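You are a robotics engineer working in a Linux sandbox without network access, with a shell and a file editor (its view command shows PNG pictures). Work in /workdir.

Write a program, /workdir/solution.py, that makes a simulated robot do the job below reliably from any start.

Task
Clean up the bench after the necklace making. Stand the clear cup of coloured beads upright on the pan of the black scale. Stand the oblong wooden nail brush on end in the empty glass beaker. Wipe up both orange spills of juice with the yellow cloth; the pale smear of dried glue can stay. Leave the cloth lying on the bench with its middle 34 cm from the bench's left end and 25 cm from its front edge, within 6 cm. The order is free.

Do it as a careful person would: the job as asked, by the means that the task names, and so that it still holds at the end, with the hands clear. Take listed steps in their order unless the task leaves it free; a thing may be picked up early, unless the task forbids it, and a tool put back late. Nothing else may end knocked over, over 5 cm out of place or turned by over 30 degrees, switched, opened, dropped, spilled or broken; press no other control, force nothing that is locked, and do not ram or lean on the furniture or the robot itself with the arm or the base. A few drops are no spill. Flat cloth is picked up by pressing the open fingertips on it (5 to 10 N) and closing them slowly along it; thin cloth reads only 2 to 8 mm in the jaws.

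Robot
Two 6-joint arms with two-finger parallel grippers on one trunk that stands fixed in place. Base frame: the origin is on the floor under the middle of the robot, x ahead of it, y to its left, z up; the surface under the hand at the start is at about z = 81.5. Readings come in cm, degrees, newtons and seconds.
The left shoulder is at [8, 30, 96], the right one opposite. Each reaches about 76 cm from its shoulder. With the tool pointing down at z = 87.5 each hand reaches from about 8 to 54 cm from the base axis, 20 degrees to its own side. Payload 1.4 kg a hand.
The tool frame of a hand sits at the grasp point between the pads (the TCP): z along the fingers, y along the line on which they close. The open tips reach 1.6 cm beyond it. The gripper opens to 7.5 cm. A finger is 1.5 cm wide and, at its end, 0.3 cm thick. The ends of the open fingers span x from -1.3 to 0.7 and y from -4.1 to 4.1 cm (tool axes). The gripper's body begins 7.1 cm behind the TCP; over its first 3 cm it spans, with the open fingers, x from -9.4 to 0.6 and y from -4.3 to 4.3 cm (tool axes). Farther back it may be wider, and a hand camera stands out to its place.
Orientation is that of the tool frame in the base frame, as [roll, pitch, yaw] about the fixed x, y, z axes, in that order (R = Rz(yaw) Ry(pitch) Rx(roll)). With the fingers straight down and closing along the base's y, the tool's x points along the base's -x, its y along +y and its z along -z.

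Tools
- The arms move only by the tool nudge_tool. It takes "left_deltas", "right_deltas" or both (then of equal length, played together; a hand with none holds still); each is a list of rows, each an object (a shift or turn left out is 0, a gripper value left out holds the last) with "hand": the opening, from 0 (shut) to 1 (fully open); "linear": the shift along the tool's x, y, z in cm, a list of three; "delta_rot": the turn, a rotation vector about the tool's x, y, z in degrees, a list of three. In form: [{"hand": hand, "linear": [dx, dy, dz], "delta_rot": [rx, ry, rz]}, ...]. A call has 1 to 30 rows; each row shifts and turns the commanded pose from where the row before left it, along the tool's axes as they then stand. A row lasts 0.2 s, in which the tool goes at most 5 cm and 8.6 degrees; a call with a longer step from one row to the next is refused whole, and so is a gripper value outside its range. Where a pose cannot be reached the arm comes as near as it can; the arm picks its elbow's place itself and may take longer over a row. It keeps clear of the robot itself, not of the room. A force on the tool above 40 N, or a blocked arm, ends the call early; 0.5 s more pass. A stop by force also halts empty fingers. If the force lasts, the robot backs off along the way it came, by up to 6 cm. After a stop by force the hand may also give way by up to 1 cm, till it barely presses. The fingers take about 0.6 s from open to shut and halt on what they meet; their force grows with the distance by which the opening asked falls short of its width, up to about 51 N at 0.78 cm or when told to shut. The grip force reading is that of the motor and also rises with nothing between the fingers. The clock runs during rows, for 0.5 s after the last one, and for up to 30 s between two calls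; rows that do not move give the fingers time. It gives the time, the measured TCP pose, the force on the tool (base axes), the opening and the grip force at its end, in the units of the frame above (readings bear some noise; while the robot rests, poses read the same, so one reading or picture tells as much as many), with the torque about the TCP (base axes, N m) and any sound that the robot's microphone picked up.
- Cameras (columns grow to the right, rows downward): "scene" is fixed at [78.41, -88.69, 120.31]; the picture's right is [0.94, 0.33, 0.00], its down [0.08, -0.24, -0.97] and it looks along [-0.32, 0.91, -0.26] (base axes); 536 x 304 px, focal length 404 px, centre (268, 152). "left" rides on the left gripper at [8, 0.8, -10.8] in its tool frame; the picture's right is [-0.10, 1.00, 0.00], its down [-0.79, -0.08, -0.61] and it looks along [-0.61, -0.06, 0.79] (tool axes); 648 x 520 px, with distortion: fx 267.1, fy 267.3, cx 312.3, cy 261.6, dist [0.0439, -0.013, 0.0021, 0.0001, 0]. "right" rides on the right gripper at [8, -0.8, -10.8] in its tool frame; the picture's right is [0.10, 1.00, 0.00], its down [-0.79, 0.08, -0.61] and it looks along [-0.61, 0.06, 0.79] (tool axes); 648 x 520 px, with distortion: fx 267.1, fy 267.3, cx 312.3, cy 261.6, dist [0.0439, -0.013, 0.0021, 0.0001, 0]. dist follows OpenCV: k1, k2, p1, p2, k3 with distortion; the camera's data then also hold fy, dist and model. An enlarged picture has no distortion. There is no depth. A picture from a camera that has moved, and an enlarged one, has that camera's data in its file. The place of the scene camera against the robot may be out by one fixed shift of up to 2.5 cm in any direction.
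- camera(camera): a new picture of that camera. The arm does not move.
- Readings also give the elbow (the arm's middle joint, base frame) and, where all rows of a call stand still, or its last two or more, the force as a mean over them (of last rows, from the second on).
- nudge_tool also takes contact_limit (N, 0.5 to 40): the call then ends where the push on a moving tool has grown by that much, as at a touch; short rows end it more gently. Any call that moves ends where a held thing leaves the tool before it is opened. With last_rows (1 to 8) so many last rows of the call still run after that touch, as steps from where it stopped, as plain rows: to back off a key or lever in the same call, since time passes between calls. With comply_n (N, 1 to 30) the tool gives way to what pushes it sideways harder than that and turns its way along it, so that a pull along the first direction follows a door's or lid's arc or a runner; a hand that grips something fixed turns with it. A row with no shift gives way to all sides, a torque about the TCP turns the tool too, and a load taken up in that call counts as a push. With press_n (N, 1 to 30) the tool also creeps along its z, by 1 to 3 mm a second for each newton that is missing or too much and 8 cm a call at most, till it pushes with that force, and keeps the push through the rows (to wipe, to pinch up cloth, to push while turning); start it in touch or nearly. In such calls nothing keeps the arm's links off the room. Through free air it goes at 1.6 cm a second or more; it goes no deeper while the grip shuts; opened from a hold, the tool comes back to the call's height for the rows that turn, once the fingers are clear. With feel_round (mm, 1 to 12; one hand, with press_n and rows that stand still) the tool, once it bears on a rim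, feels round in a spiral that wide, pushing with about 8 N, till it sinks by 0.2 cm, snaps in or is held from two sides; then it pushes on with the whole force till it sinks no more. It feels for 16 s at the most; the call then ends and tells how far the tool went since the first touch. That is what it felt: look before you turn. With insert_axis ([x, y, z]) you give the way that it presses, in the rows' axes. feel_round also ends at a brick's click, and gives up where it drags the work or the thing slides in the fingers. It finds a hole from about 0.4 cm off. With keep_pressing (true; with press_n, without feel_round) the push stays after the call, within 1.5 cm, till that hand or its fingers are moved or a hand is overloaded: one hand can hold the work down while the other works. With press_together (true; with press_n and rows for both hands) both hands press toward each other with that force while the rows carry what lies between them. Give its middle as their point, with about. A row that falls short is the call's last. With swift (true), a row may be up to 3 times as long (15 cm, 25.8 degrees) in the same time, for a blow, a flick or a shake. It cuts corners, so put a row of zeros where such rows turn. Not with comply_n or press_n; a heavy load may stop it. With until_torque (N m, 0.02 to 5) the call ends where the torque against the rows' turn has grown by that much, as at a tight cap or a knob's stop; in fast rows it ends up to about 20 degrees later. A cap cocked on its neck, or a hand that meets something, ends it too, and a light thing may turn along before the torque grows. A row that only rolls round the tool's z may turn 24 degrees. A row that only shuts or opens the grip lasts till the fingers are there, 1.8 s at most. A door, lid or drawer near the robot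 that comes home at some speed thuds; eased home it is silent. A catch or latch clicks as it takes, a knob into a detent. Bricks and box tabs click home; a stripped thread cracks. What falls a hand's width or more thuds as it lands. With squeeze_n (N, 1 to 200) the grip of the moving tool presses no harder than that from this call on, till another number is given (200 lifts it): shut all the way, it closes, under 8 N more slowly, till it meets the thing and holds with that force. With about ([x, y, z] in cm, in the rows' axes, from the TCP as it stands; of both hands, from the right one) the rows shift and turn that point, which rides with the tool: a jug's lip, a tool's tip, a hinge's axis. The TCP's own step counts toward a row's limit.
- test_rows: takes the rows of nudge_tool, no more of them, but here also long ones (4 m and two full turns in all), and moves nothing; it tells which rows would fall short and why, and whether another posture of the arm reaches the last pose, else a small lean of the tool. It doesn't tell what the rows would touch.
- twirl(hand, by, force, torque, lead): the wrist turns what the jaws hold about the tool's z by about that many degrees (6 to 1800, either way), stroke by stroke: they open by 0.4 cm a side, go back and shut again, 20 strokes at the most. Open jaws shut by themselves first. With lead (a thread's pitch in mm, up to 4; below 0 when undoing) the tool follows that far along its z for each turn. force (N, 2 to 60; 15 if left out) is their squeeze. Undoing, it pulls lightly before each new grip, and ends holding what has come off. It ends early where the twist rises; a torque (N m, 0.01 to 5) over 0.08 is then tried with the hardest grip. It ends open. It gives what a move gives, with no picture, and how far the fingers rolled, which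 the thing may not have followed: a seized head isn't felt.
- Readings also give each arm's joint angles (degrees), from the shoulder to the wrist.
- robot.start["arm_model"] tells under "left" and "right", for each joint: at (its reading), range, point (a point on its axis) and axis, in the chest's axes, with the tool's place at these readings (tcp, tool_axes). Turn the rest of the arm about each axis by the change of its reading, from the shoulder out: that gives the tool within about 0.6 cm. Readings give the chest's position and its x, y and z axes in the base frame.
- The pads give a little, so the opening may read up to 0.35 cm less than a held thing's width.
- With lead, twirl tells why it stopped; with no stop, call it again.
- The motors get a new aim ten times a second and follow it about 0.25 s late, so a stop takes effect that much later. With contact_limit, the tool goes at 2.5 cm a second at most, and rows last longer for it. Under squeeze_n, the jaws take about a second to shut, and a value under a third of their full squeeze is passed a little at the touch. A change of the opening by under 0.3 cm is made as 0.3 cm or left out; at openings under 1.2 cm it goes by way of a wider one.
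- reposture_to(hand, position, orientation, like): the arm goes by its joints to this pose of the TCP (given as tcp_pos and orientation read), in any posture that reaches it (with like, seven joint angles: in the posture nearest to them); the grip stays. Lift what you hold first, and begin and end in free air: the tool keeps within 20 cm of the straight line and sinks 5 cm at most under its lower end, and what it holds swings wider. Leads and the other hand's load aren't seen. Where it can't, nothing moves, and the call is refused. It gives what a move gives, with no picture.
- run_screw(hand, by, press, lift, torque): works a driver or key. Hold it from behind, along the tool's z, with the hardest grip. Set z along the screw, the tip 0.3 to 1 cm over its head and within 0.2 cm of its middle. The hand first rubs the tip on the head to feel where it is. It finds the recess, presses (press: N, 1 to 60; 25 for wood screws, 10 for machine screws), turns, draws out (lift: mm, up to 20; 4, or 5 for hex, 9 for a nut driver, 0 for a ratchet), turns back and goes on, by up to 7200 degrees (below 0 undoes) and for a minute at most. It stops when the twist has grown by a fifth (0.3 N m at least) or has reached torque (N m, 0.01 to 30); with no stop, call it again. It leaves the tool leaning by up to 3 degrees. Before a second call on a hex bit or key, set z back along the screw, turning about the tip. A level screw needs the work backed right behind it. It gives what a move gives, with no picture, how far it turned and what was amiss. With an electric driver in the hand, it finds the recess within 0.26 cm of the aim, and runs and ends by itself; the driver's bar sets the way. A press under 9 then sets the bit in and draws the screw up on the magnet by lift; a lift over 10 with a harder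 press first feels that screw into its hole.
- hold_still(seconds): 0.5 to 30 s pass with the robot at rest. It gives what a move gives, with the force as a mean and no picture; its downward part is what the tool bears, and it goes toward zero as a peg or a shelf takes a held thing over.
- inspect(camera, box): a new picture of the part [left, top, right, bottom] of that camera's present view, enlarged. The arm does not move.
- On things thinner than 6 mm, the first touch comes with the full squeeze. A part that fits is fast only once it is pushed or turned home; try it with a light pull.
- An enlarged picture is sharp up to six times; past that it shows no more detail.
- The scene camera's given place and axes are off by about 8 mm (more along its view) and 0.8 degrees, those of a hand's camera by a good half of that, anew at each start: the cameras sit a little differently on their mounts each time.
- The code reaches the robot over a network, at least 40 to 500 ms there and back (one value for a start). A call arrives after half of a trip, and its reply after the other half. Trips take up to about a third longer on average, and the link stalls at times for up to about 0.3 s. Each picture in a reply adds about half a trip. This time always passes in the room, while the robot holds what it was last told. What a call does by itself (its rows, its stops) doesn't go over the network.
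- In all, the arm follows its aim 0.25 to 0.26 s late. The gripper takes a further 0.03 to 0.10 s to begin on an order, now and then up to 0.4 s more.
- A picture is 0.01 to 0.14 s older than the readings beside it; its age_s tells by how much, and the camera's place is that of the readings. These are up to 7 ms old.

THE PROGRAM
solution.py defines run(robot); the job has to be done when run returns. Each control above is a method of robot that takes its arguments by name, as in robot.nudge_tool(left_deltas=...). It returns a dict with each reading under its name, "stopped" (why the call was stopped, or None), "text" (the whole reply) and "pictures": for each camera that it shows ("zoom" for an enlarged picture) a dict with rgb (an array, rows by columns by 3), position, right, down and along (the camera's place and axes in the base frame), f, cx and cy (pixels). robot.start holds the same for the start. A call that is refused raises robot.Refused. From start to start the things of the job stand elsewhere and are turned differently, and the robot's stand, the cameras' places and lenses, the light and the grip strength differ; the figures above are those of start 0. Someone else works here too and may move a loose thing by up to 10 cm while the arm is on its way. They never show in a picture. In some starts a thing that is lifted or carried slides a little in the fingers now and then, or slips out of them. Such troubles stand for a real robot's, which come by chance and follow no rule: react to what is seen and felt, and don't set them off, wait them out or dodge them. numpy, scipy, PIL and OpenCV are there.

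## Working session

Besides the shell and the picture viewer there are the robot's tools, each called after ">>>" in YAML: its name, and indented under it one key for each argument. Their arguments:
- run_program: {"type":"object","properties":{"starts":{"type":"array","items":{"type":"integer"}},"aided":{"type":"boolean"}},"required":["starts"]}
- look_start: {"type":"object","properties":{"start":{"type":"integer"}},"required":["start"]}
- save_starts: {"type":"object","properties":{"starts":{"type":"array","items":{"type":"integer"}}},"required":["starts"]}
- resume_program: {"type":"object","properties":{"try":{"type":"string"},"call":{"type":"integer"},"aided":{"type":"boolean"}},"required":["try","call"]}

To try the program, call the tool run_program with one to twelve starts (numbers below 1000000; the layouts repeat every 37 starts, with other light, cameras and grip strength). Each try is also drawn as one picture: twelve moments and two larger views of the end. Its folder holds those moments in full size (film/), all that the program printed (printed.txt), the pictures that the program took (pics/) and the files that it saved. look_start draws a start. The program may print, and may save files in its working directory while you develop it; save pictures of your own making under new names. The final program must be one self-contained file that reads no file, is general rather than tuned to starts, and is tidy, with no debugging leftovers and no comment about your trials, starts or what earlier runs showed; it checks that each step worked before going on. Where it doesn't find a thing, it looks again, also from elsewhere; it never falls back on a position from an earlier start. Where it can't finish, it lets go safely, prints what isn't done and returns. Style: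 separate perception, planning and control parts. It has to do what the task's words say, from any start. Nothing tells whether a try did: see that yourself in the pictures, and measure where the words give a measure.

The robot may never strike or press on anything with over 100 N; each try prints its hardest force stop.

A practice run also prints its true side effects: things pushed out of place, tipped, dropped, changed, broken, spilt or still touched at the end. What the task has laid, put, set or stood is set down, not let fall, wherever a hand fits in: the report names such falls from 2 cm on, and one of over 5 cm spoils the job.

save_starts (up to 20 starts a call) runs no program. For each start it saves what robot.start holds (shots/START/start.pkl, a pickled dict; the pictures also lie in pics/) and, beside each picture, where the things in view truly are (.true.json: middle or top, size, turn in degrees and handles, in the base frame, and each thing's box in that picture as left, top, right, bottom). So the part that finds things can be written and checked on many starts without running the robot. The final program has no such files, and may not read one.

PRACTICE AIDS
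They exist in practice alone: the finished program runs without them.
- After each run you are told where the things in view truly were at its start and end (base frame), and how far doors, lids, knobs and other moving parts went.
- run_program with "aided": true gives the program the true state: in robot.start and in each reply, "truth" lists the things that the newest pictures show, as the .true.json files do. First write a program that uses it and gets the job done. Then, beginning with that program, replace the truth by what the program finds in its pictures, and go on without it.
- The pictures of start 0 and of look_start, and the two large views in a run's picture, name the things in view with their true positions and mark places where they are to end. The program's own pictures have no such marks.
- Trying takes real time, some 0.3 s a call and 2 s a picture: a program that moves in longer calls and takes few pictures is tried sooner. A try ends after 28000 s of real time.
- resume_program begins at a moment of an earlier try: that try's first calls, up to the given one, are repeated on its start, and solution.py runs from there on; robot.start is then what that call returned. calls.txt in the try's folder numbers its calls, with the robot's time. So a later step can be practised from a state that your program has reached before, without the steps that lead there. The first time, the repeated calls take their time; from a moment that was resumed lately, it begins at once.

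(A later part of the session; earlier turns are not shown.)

View /workdir/view/a.png

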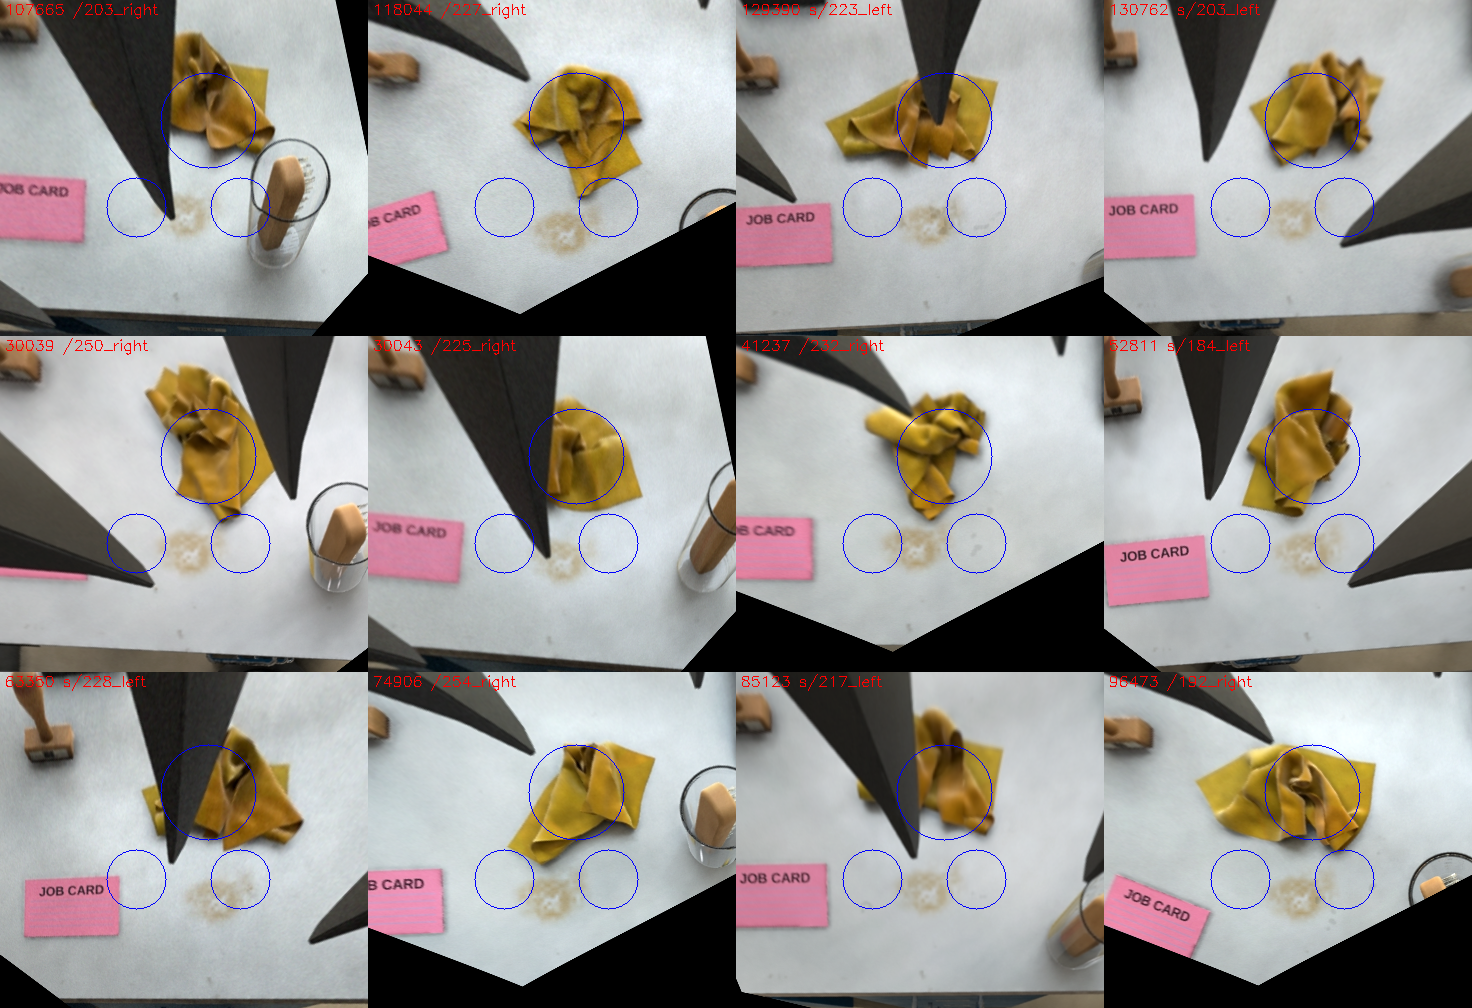

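```bash
cd /workdir && cmp solution.py /tmp/solution_041.py && wc -l solution.py && ls && ls runs 2>/dev/null | tail -8; cat dev/pp.py
```

```text
2126 solution.py
__pycache__
dev
pics
runs
shots
solution.py
src
start0
view
041_start30039
041_start30043
041_start41237
041_start52811
041_start63350
041_start74906
041_start85123
041_start96473
"""pp.py cols scale RUN:call,call.. : the pictures of a run without recorder, by call number -> view/a.png"""
import sys,glob,cv2,numpy as np
cols,sc=int(sys.argv[1]),float(sys.argv[2]); ims=[]
for a in sys.argv[3:]:
    run,cs=a.split(':'); calls=[int(l.split()[0]) for l in open(f'/workdir/runs/{run}/calls.txt') if 'camera' in l]
    files=[f for f in sorted(glob.glob(f'/workdir/runs/{run}/pics/*.png')) if '/000_' not in f]; assert len(files)==len(calls),(len(files),len(calls))
    for c in cs.split(','):
        im=cv2.resize(cv2.imread(files[calls.index(int(c))])[::-1,::-1].copy(),None,fx=sc,fy=sc,interpolation=cv2.INTER_AREA)
        cv2.putText(im,f'{run[9:]}:{c}',(4,14),0,.5,(0,0,255),1); ims.append(im)
while len(ims)%cols: ims.append(np.zeros_like(ims[0]))
cv2.imwrite('/workdir/view/a.png',np.vstack([np.hstack(ims[i:i+cols]) for i in range(0,len(ims),cols)]))
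```

```bash
cd /workdir && cat runs/041_start107665/printed.txt | head -30; sed -n 76,120p runs/041_start107665/calls.txt | cut -c1-200; python dev/pp.py 3 0.7 041_start107665:80,82,95,99,101,103
```

```text
Planning anew: the beaker has not slid as planned.
76 152.2 s camera
77 156.3 s nudge_tool
78 157.8 s nudge_tool
79 159.9 s nudge_tool
80 160.0 s camera
81 167.4 s nudge_tool
82 167.6 s camera
83 170.3 s nudge_tool
84 170.4 s camera
85 173.2 s nudge_tool
86 174.7 s nudge_tool
87 176.0 s nudge_tool
88 177.2 s nudge_tool
89 177.4 s camera
90 179.8 s nudge_tool
91 181.9 s nudge_tool
92 183.8 s nudge_tool
93 185.3 s nudge_tool
94 188.6 s nudge_tool
95 188.7 s camera
96 194.5 s nudge_tool
97 196.0 s nudge_tool
98 200.1 s nudge_tool
99 200.3 s camera
100 202.8 s nudge_tool
101 202.9 s camera
102 205.4 s nudge_tool
103 205.6 s camera
104 210.2 s nudge_tool
105 215.6 s nudge_tool
106 216.8 s nudge_tool
107 219.7 s nudge_tool
108 221.0 s nudge_tool
109 224.9 s nudge_tool
110 228.2 s nudge_tool
111 233.9 s nudge_tool
112 237.2 s nudge_tool
113 237.4 s camera
114 239.3 s nudge_tool
115 239.4 s camera
116 243.3 s nudge_tool
117 245.7 s nudge_tool
118 247.9 s nudge_tool
119 248.1 s camera
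120 250.2 s nudge_tool
```

View /workdir/view/a.png

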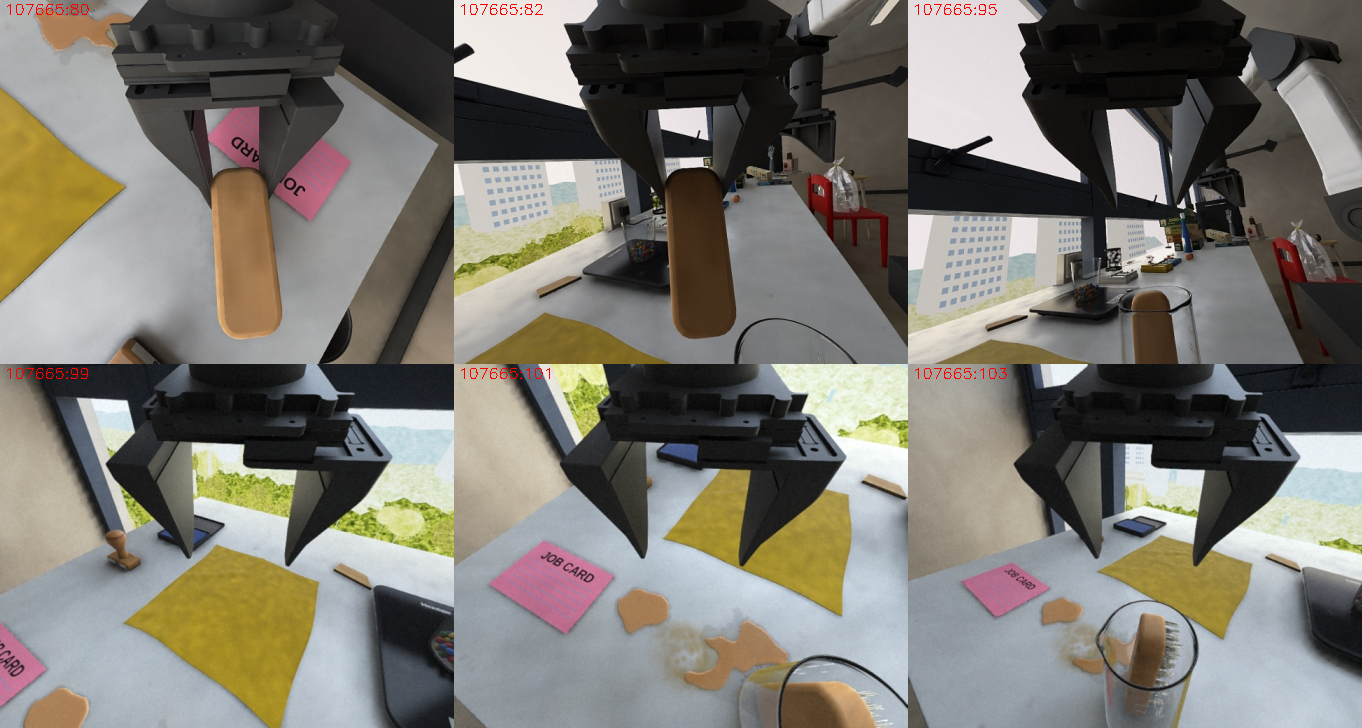

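```bash
cd /workdir && python dev/pp.py 3 0.7 041_start107665:113,115,119,138,140; sed -n 120,200p runs/041_start107665/calls.txt | grep camera | tr '\n' ' '; grep -n "def slide_beaker" -A55 src/p5_job.py | head -120; grep -n "has not slid" -B45 -A5 src/p5_job.py
```

```text
138 312.5 s camera 140 315.0 s camera 145 324.8 s camera 147 327.2 s camera 149 329.6 s camera 151 332.0 s camera 153 334.2 s camera 155 337.0 s camera 157 339.2 s camera 159 342.0 s camera 162 346.3 s camera 164 348.8 s camera 166 351.1 s camera 168 353.4 s camera 170 355.6 s camera 172 358.4 s camera 174 360.6 s camera 176 363.5 s camera 396:    def slide_beaker_aside(self):
397-        """Cradles the beaker's foot between the open fingers' edges and slides it off the juice."""
398-        scene = self.scene
399-        self.look_at_beaker()
400-        if scene.beaker_home is None:
401-            scene.beaker_home = scene.beaker
402-        plan = plan_push(self.models, scene) if scene.beaker_is_on_juice() else None
403-        if plan is None:
404-            return
405-        side, start, end = plan
406-        arm = self.use(side)
407-        arm.open(PUSH_OPENING)
408-        arm.travel(standoff(start, APPROACH), scene.obstacles())
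409-        arm.settle(standoff(start, APPROACH), within=0.4)
410-        arm.settle(start, within=0.4)
411-        arm.glide(end, speed=CREEP)
412-        clear = end.shifted(2 * unit(start.p - end.p))
413-        arm.glide(clear, standoff(clear, APPROACH))
414-        scene.beaker = scene.beaker + end.p - start.p - 1.5 * unit(end.p - start.p)
415-        if self.look_at_beaker() > 1.5:
416-            raise Moved("the beaker has not slid as planned")
417-
418-    def wipe(self):
419-        self.require("spills")
420-        if self.scene.juice is None:
421-            self.inspect_cloth()
422-        if not self.scene.juice_is_gone():
423-            if self.scene.beaker_is_on_juice():
424-                self.slide_beaker_aside()
425-            self.drag_cloth(wiping_way(self.scene))
426-
427-    def lay_cloth(self):
428-        self.require("cloth")
429-        self.drag_cloth(laying_way(self.scene))
430-
431-
432-def run(robot):
433-    job = Job(robot)
434-    job.work()
435-    for name in job.unfinished():
436-        print(f"Not done: {name}.")
371-        arm.open(PINCH_OPENING)
372-        arm.travel(standoff(pinch, APPROACH), scene.obstacles())
373-        arm.settle(standoff(pinch, APPROACH / 2), within=0.6)
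374-        view = arm.look()
375-        around = way[0] + circle(2.0, count=12)
376-        if sample(is_cloth(view), view.project(around))[view.sees(around) > 0.5].mean() < 0.7:
377-            arm.glide(standoff(pinch, APPROACH))
378-            self.inspect_cloth()
379-            raise Moved("the cloth is not under the fingers")
380-        arm.settle(pinch.shifted(0.8 * Z), within=0.4)
381-        arm.pinch()
382-        if arm.opening < 0.12:
383-            raise Trouble("the fingers did not catch the cloth")
384-        arm.load = Load("cloth", np.array([1.6 * Z]), upright([0, 0, 0]), pinch.shifted(Z),
385-                        arm.opening, PINCH_OPENING)
386-        arm.settle(pinch.shifted(1.2 * Z), within=0.5)
387-        arm.glide(*poses, speed=WIPE)
388-        arm.open(PINCH_OPENING)
389-        arm.glide(standoff(poses[-1], APPROACH))
390-        scene.cloth = scene.cloth + (scene.cloth_goal() - self.place_of("cloth"))
391-        self.inspect_cloth()
392-
393-    def look_at_beaker(self):
394-        return self.spot("beaker", self.look_down_on(self.scene.beaker + circle(6, count=12)))
395-
396-    def slide_beaker_aside(self):
397-        """Cradles the beaker's foot between the open fingers' edges and slides it off the juice."""
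398-        scene = self.scene
399-        self.look_at_beaker()
400-        if scene.beaker_home is None:
401-            scene.beaker_home = scene.beaker
402-        plan = plan_push(self.models, scene) if scene.beaker_is_on_juice() else None
403-        if plan is None:
404-            return
405-        side, start, end = plan
406-        arm = self.use(side)
407-        arm.open(PUSH_OPENING)
408-        arm.travel(standoff(start, APPROACH), scene.obstacles())
409-        arm.settle(standoff(start, APPROACH), within=0.4)
410-        arm.settle(start, within=0.4)
411-        arm.glide(end, speed=CREEP)
412-        clear = end.shifted(2 * unit(start.p - end.p))
413-        arm.glide(clear, standoff(clear, APPROACH))
414-        scene.beaker = scene.beaker + end.p - start.p - 1.5 * unit(end.p - start.p)
415-        if self.look_at_beaker() > 1.5:
416:            raise Moved("the beaker has not slid as planned")
417-
418-    def wipe(self):
419-        self.require("spills")
420-        if self.scene.juice is None:
421-            self.inspect_cloth()
```

View /workdir/view/a.png

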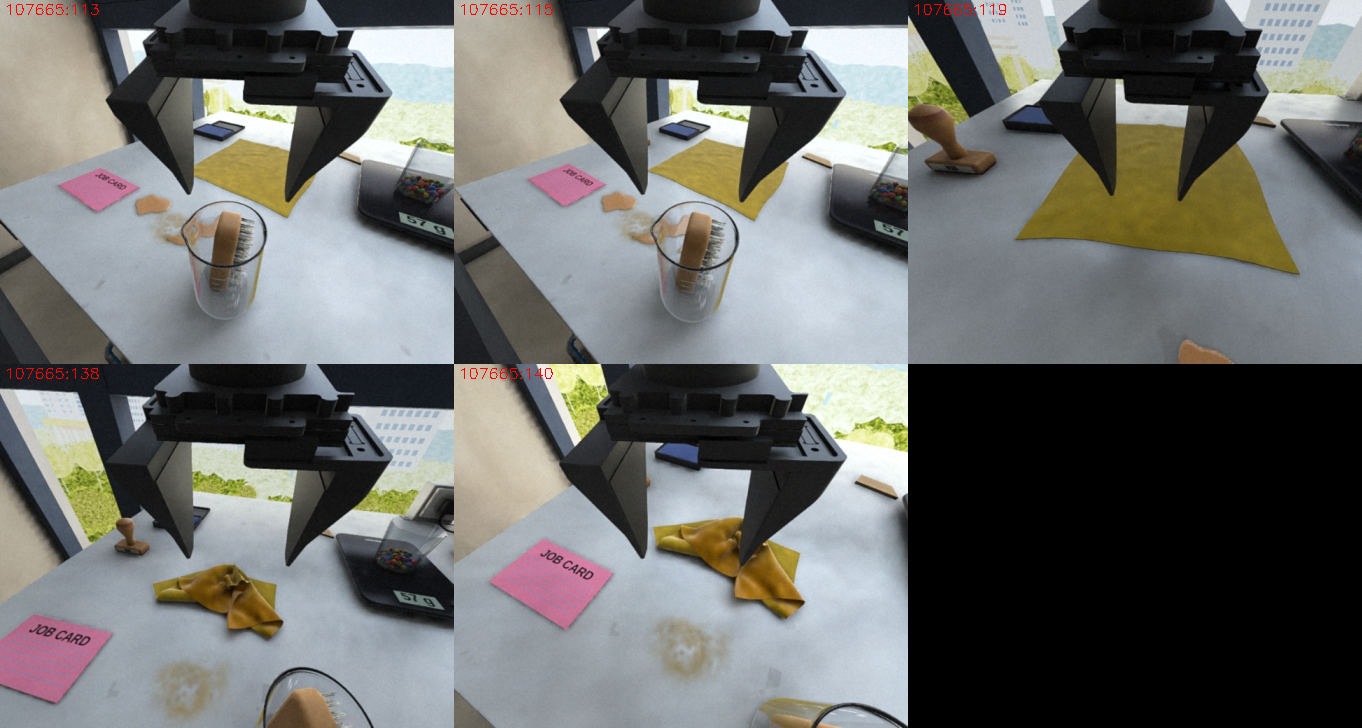

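```bash
cd /workdir && python dev/pp.py 4 0.55 041_start96473:55,57,64,67,70,77,79,84,91,95,99,104,125,128; cat runs/041_start96473/printed.txt; ls runs/041_start96473 runs/041_start96473/film
```

```text
runs/041_start96473:
calls.txt
film
film.png
pics
printed.txt
solution.py

runs/041_start96473/film:
00_0s.png
01_17s.png
02_36s.png
03_62s.png
04_82s.png
05_103s.png
06_132s.png
07_161s.png
08_194s.png
09_236s.png
10_277s.png
11_322s.png
```

View /workdir/view/a.png

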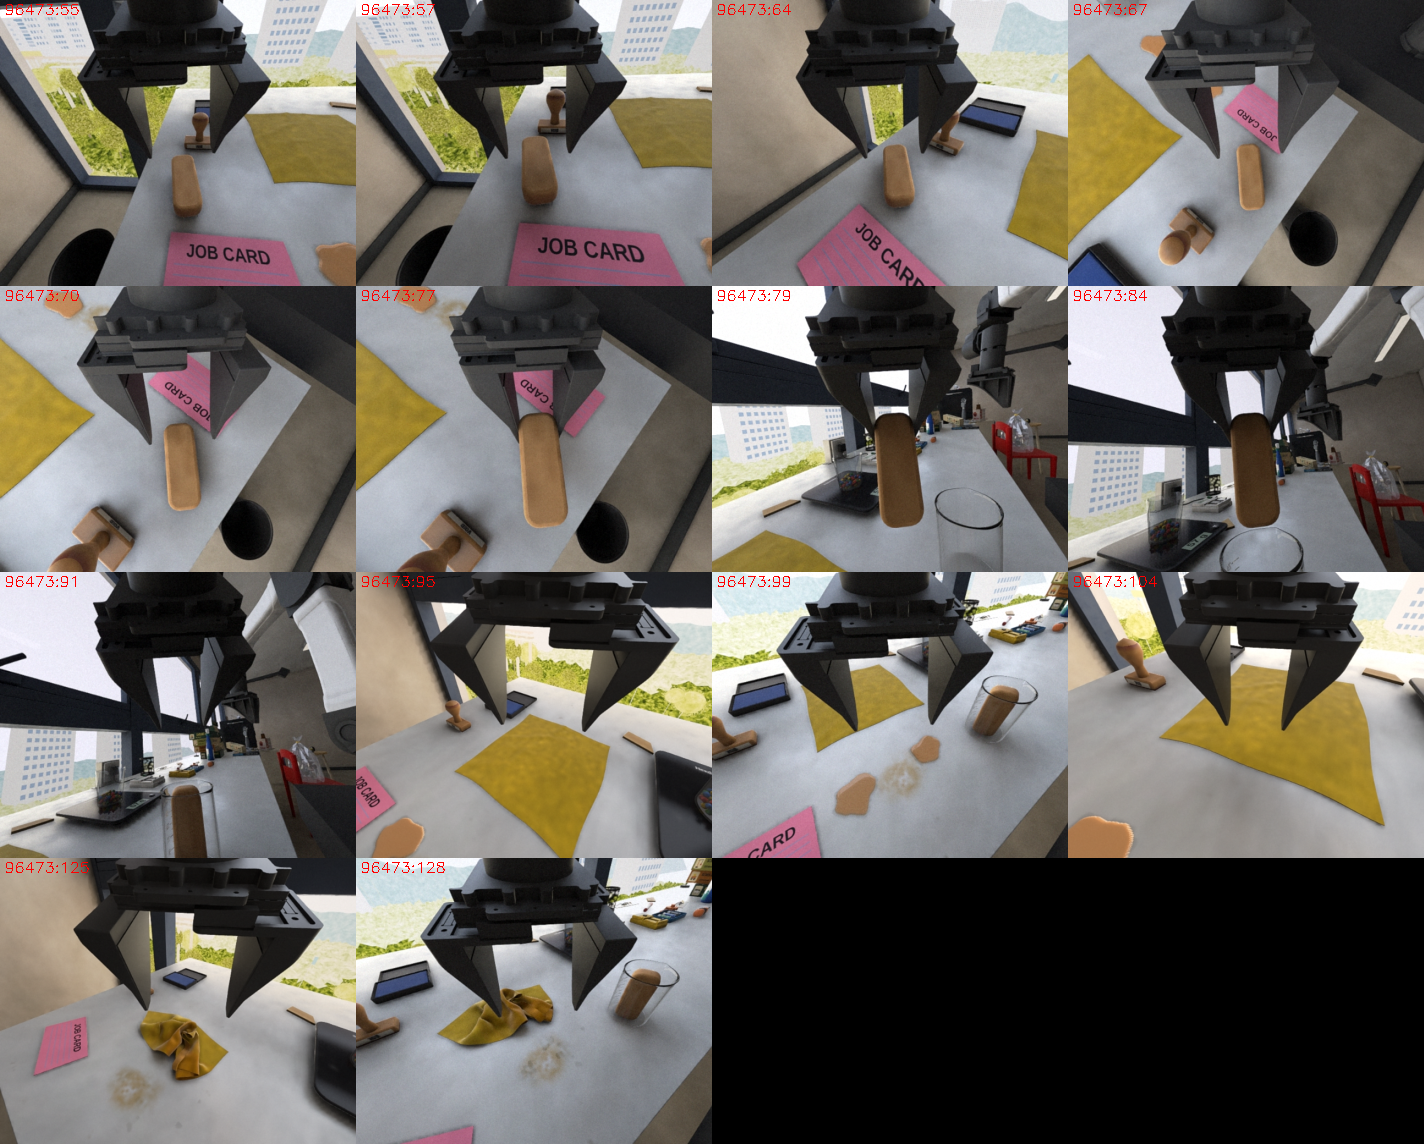

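```bash
cd /workdir && grep -n "card" src/*.py; grep -n "def wiping_way" src/p3_planning.py; sed -n '/^def kept_off/,/^def plan_push/p' src/p3_planning.py; cat dev/cardstat.py
```

```text
src/p2b_finders.py:37:def is_card(view):
src/p2b_finders.py:496:def find_card(views, grid):
src/p2b_finders.py:497:    return find_sheet(views, grid, is_card, BENCH_Z)
src/p3_planning.py:51:    card: np.ndarray = None          # points that it covered at first
src/p3_planning.py:94:        things = [(self.beaker, BEAKER_RADIUS + 3.5), (self.card, 5.0)]
src/p5_job.py:116:        if scene.card is None:
src/p5_job.py:117:            scene.card = find_card(views, grid)
513:def wiping_way(scene):
"""cardstat.py : how far the card moved between the first and last survey of each full run; passes made"""
import sys,warnings,re; sys.path.insert(0,'/workdir/dev'); warnings.simplefilter('ignore')
from load import *
from multiprocessing import Pool
def one(run):
    S=parts(); txt=open(f'/workdir/runs/{run}/out.txt').read()
    drags=len(re.findall(r'\] drag ',txt))
    if not drags: return None
    e=[int(m[1]) for m in re.finditer(r'\[(\d+) \d+s\] survey: in beaker',txt)][-1]
    M,V=calibrated(S,run,keep=lambda i,n:e-34<i<=e); sh=shift(int(run.split('start')[1])); g=S.Grid.around(np.array([32,27,0])+sh,16,.2); r=[]
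    for vs in ([v for s in V for v in V[s][:8]],[v for s in V for v in [v for v in V[s] if v.call<=e][-8:]]):
        c=S.find_card(vs,g); (x,y),(w,h),a=cv2.minAreaRect(c[:,:2].astype(np.float32)); r.append((x,y,a+90*(w<h)))
    return run,round(float(np.hypot(r[0][0]-r[1][0],r[0][1]-r[1][1])),1),round((r[1][2]-r[0][2]+90)%180-90),drags,re.findall(r'juice ([\d.]+)',txt)
if __name__=='__main__':
    runs=sorted(os.path.basename(r) for r in glob.glob('/workdir/runs/*_start*') if int(os.path.basename(r)[:3])>=int(sys.argv[1]) and os.path.exists(r+'/rec.pkl') and os.path.exists(r+'/out.txt'))
    with Pool(2,maxtasksperchild=3) as p: rows=[r for r in p.imap(one,runs) if r]
    print(len(rows),'runs; passes',np.bincount([r[3] for r in rows]))
    for r in rows:
        if r[1]>.8 or abs(r[2])>5: print(*r)
```

```bash
cd /workdir && sed -n 1,140p src/p5_job.py; sed -n 335,392p src/p5_job.py
```

```text
# ======================================================================================
# The job
# ======================================================================================

PARKED = np.array([-50, 5, 89, 84, 90, -30.0])
SURVEY = np.array([PARKED, [-15, 0, 94, 84, 90, 0], [20, 0, 94, 84, 90, 0], [50, 5, 89, 84, 90, 20],
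                   [45, 22, 66, 76, 90, 0], [10, 20, 70, 80, 90, 0], [-12, 25, 65, 80, 90, 0],
                   [-28, 20, 70, 80, 90, 30]])
SURVEY_SWINGS = (0, 12, -12)   # each new survey looks from other places than the last
ATTEMPTS = 8
SEARCH_REACH = 16.0


class Moved(Trouble):
    """A thing was found in a new place, so the step needs a new plan."""


class Job:
    def __init__(self, robot):
        link = Link(robot)
        self.arms = {side: Arm(link, side) for side in SIDES}
        self.models = [arm.model for arm in self.arms.values()]
        self.eyes = {}
        self.tries = Counter()
        self.scene = Scene()

    def unfinished(self):
        """What is still to do, in order, each with the step that does it."""
        scene = self.scene
        steps = [("the cup is not on the scale", scene.cup_is_on_pan(), self.cup_to_scale),
                 ("the brush is not in the beaker", scene.brush_in_beaker, self.brush_to_beaker),
                 ("the juice is not wiped up", scene.juice_is_gone(), self.wipe),
                 ("the cloth is not in its place", scene.cloth_is_in_place(), self.lay_cloth)]
        return {name: step for name, done, step in steps if not done}

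    def next_step(self):
        return next((step for step in self.unfinished().values() if self.tries[step] < ATTEMPTS), None)

    def attempt(self, step):
        """Runs a step. Returns whether the scene is still known well enough to go on."""
        self.tries[step] += 1
        try:
            step()
        except Moved as news:
            print(f"Planning anew: {news}.")
        except (Trouble, ValueError) as trouble:
            print(f"Looking again: {trouble}.")
            return False
        return True

    def work(self):
        """Does what is unfinished, with a new survey after each failure and one at the end."""
        while any(self.attempt(self.survey) for _ in SURVEY_SWINGS) and self.next_step():
            while self.next_step() and self.attempt(self.next_step()):
                pass

    # ---- moving about

    def use(self, side):
        """The arm of this side, with the other one out of its way."""
        self.arms[SIDES[side == SIDES[0]]].travel(PARKED, self.scene.obstacles())
        return self.arms[side]

    def withdraw(self):
        """Puts back what a hand still holds, lifts both hands clear and swings them aside."""
        for arm in self.arms.values():
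            if arm.has_load():
                self.put_back(arm)
            elif arm.opening < 3:
                arm.open(3)
            if clearance(arm.model, arm.joints[None], arm.opening, [ANYTHING_ON_BENCH]).min() < 2:
                arm.rise(9)
            arm.travel(PARKED, [ANYTHING_ON_BENCH, *self.scene.obstacles()])
            arm.open(FULL_OPENING)

    # ---- looking

    def tour(self, arm):
        """Pictures of the bench from high above. The first ones also calibrate the arm."""
        views, swing = [], SURVEY_SWINGS[(self.tries[self.survey] - 1) % len(SURVEY_SWINGS)]
        for posture in SURVEY + swing * np.eye(6)[0]:
            arm.travel(posture, [ANYTHING_ON_BENCH])
            views.append(arm.look())
        arm.travel(PARKED, [ANYTHING_ON_BENCH])
        if arm.side not in self.eyes:
            for calibrate in (calibrate_joints, calibrate_mount, calibrate_colour):
                calibrate(arm.model, views)
            self.eyes[arm.side] = views[0]
        return views

    def survey(self):
        self.withdraw()
        self.perceive([view for arm in self.arms.values() for view in self.tour(arm)])

    def perceive(self, views):
        """Finds everything on the bench. What is not seen keeps its last known place."""
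        scene = self.scene
        if scene.corner is None:
            scene.corner = find_bench(views, Grid((8, -70), (85, 85), 0.4))
        if scene.corner is None:
            raise Trouble("the bench's edges were not seen")
        front, left, _ = scene.corner
        grid = Grid((front - 1, -62), (82, left + 1), CLOTH_CELL)
        scene.bare = cKDTree(grid.points(0)[top_view(views, is_bench, grid, BENCH_Z)[0] > 0.6][:, :2])
        for name in ("scale", "cup", "cloth"):
            self.seek(name, views, grid)
        nearby = [] if scene.beaker is None else [Grid.around(scene.beaker, SEARCH_REACH, 0.3)]
        for area in [*nearby, grid]:
            if self.seek("beaker", views, area):
                break
        self.perceive_wood(views, grid)
        if scene.spills is None:
            scene.spills = find_spills(views, Grid((front, -62), (58, left), CLOTH_CELL))
        if scene.card is None:
            scene.card = find_card(views, grid)

    def perceive_wood(self, views, grid):
        """Finds the brush and the stamp. Both are wooden, so each is hidden once it is known."""
        scene = self.scene
        if scene.brush is not None and scene.beaker is not None:
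            grid = Grid.around(np.array([scene.brush.p, scene.beaker]), SEARCH_REACH + 4, 0.3)
        scene.brush_in_beaker = scene.beaker is not None and shows_wood_in(views, scene.beaker)
        scene.stamp = scene.stamp and find_stamp(views, Grid.around(scene.stamp.p, 4, 0.3))
        hide(views, scene.stamp_parts())
        fade_juice(views, scene.spills)
        finder = find_lying_brush if scene.stamp is None else find_brush
        scene.brush = None if scene.brush_in_beaker else finder(views, grid)
        hide(views, scene.brush_parts())
        front, left, _ = scene.corner
        scene.stamp = scene.stamp or find_stamp(views, Grid((front, -32), (70, left), 0.3))
        hide(views, scene.stamp_parts())

    def find_brush_again(self, views, grid):
        hide(views, self.scene.stamp_parts())
        fade_juice(views, self.scene.spills)
        if stands(self.scene.brush):
            return find_standing_brush(views, grid)
        return find_lying_brush(views, grid, self.scene.brush)
            for height in (BRUSH_LENGTH - 3.5, 1.5):
                arm.settle(hover_over_beaker(place, held, height), within=0.3)
            arm.glide(place, speed=CREEP)
        except Trouble:
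            if arm.has_load():
                arm.glide(hover_over_beaker(place, held, BRUSH_LENGTH + 2))
            raise
        arm.open(BRUSH_RELEASE)
        arm.draw_back(8, 5)

    # ---- the cloth

    def inspect_cloth(self):
        """Finds where the cloth lies and what is left of the juice."""
        scene = self.scene
        middle = self.place_of("cloth")
        views = [self.look_down_on(np.concatenate([scene.cloth[::40], middle + circle(15, count=24)]))]
        if scene.spills is not None:
            margin = np.concatenate([scene.spills[::20] + step for step in circle(4, count=4)])
            if views[0].sees(margin).min() < 0.5:
                views.append(self.look_down_on(margin))
        if not self.seek("cloth", views, Grid.around(middle, SEARCH_REACH + 14, CLOTH_CELL)):
            raise Trouble("the cloth is out of sight")
        if scene.spills is not None:
            view = views[-1]
            grid = Grid(scene.spills.min(axis=0) - 4, scene.spills.max(axis=0) + 4, JUICE_CELL)
            cloth = find_cloth([view], Grid.around(middle, SEARCH_REACH + 14, CLOTH_CELL))
            hide([view], scene.brush_parts() + scene.stamp_parts() + scene.cup_parts())
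            scene.juice = find_juice(view, grid, scene.cloth if cloth is None else cloth, scene.spills,
                                     scene.spills if scene.juice is None else scene.juice)

    def drag_cloth(self, way):
        """Pinches the cloth at the first point of a way, takes it along the rest and lets go."""
        scene = self.scene
        side, (pinch, *poses) = plan_drag(self.models, scene, way)
        arm = self.use(side)
        arm.open(PINCH_OPENING)
        arm.travel(standoff(pinch, APPROACH), scene.obstacles())
        arm.settle(standoff(pinch, APPROACH / 2), within=0.6)
        view = arm.look()
        around = way[0] + circle(2.0, count=12)
        if sample(is_cloth(view), view.project(around))[view.sees(around) > 0.5].mean() < 0.7:
            arm.glide(standoff(pinch, APPROACH))
            self.inspect_cloth()
            raise Moved("the cloth is not under the fingers")
        arm.settle(pinch.shifted(0.8 * Z), within=0.4)
        arm.pinch()
        if arm.opening < 0.12:
            raise Trouble("the fingers did not catch the cloth")
        arm.load = Load("cloth", np.array([1.6 * Z]), upright([0, 0, 0]), pinch.shifted(Z),
                        arm.opening, PINCH_OPENING)
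        arm.settle(pinch.shifted(1.2 * Z), within=0.5)
        arm.glide(*poses, speed=WIPE)
        arm.open(PINCH_OPENING)
        arm.glide(standoff(poses[-1], APPROACH))
        scene.cloth = scene.cloth + (scene.cloth_goal() - self.place_of("cloth"))
        self.inspect_cloth()
```

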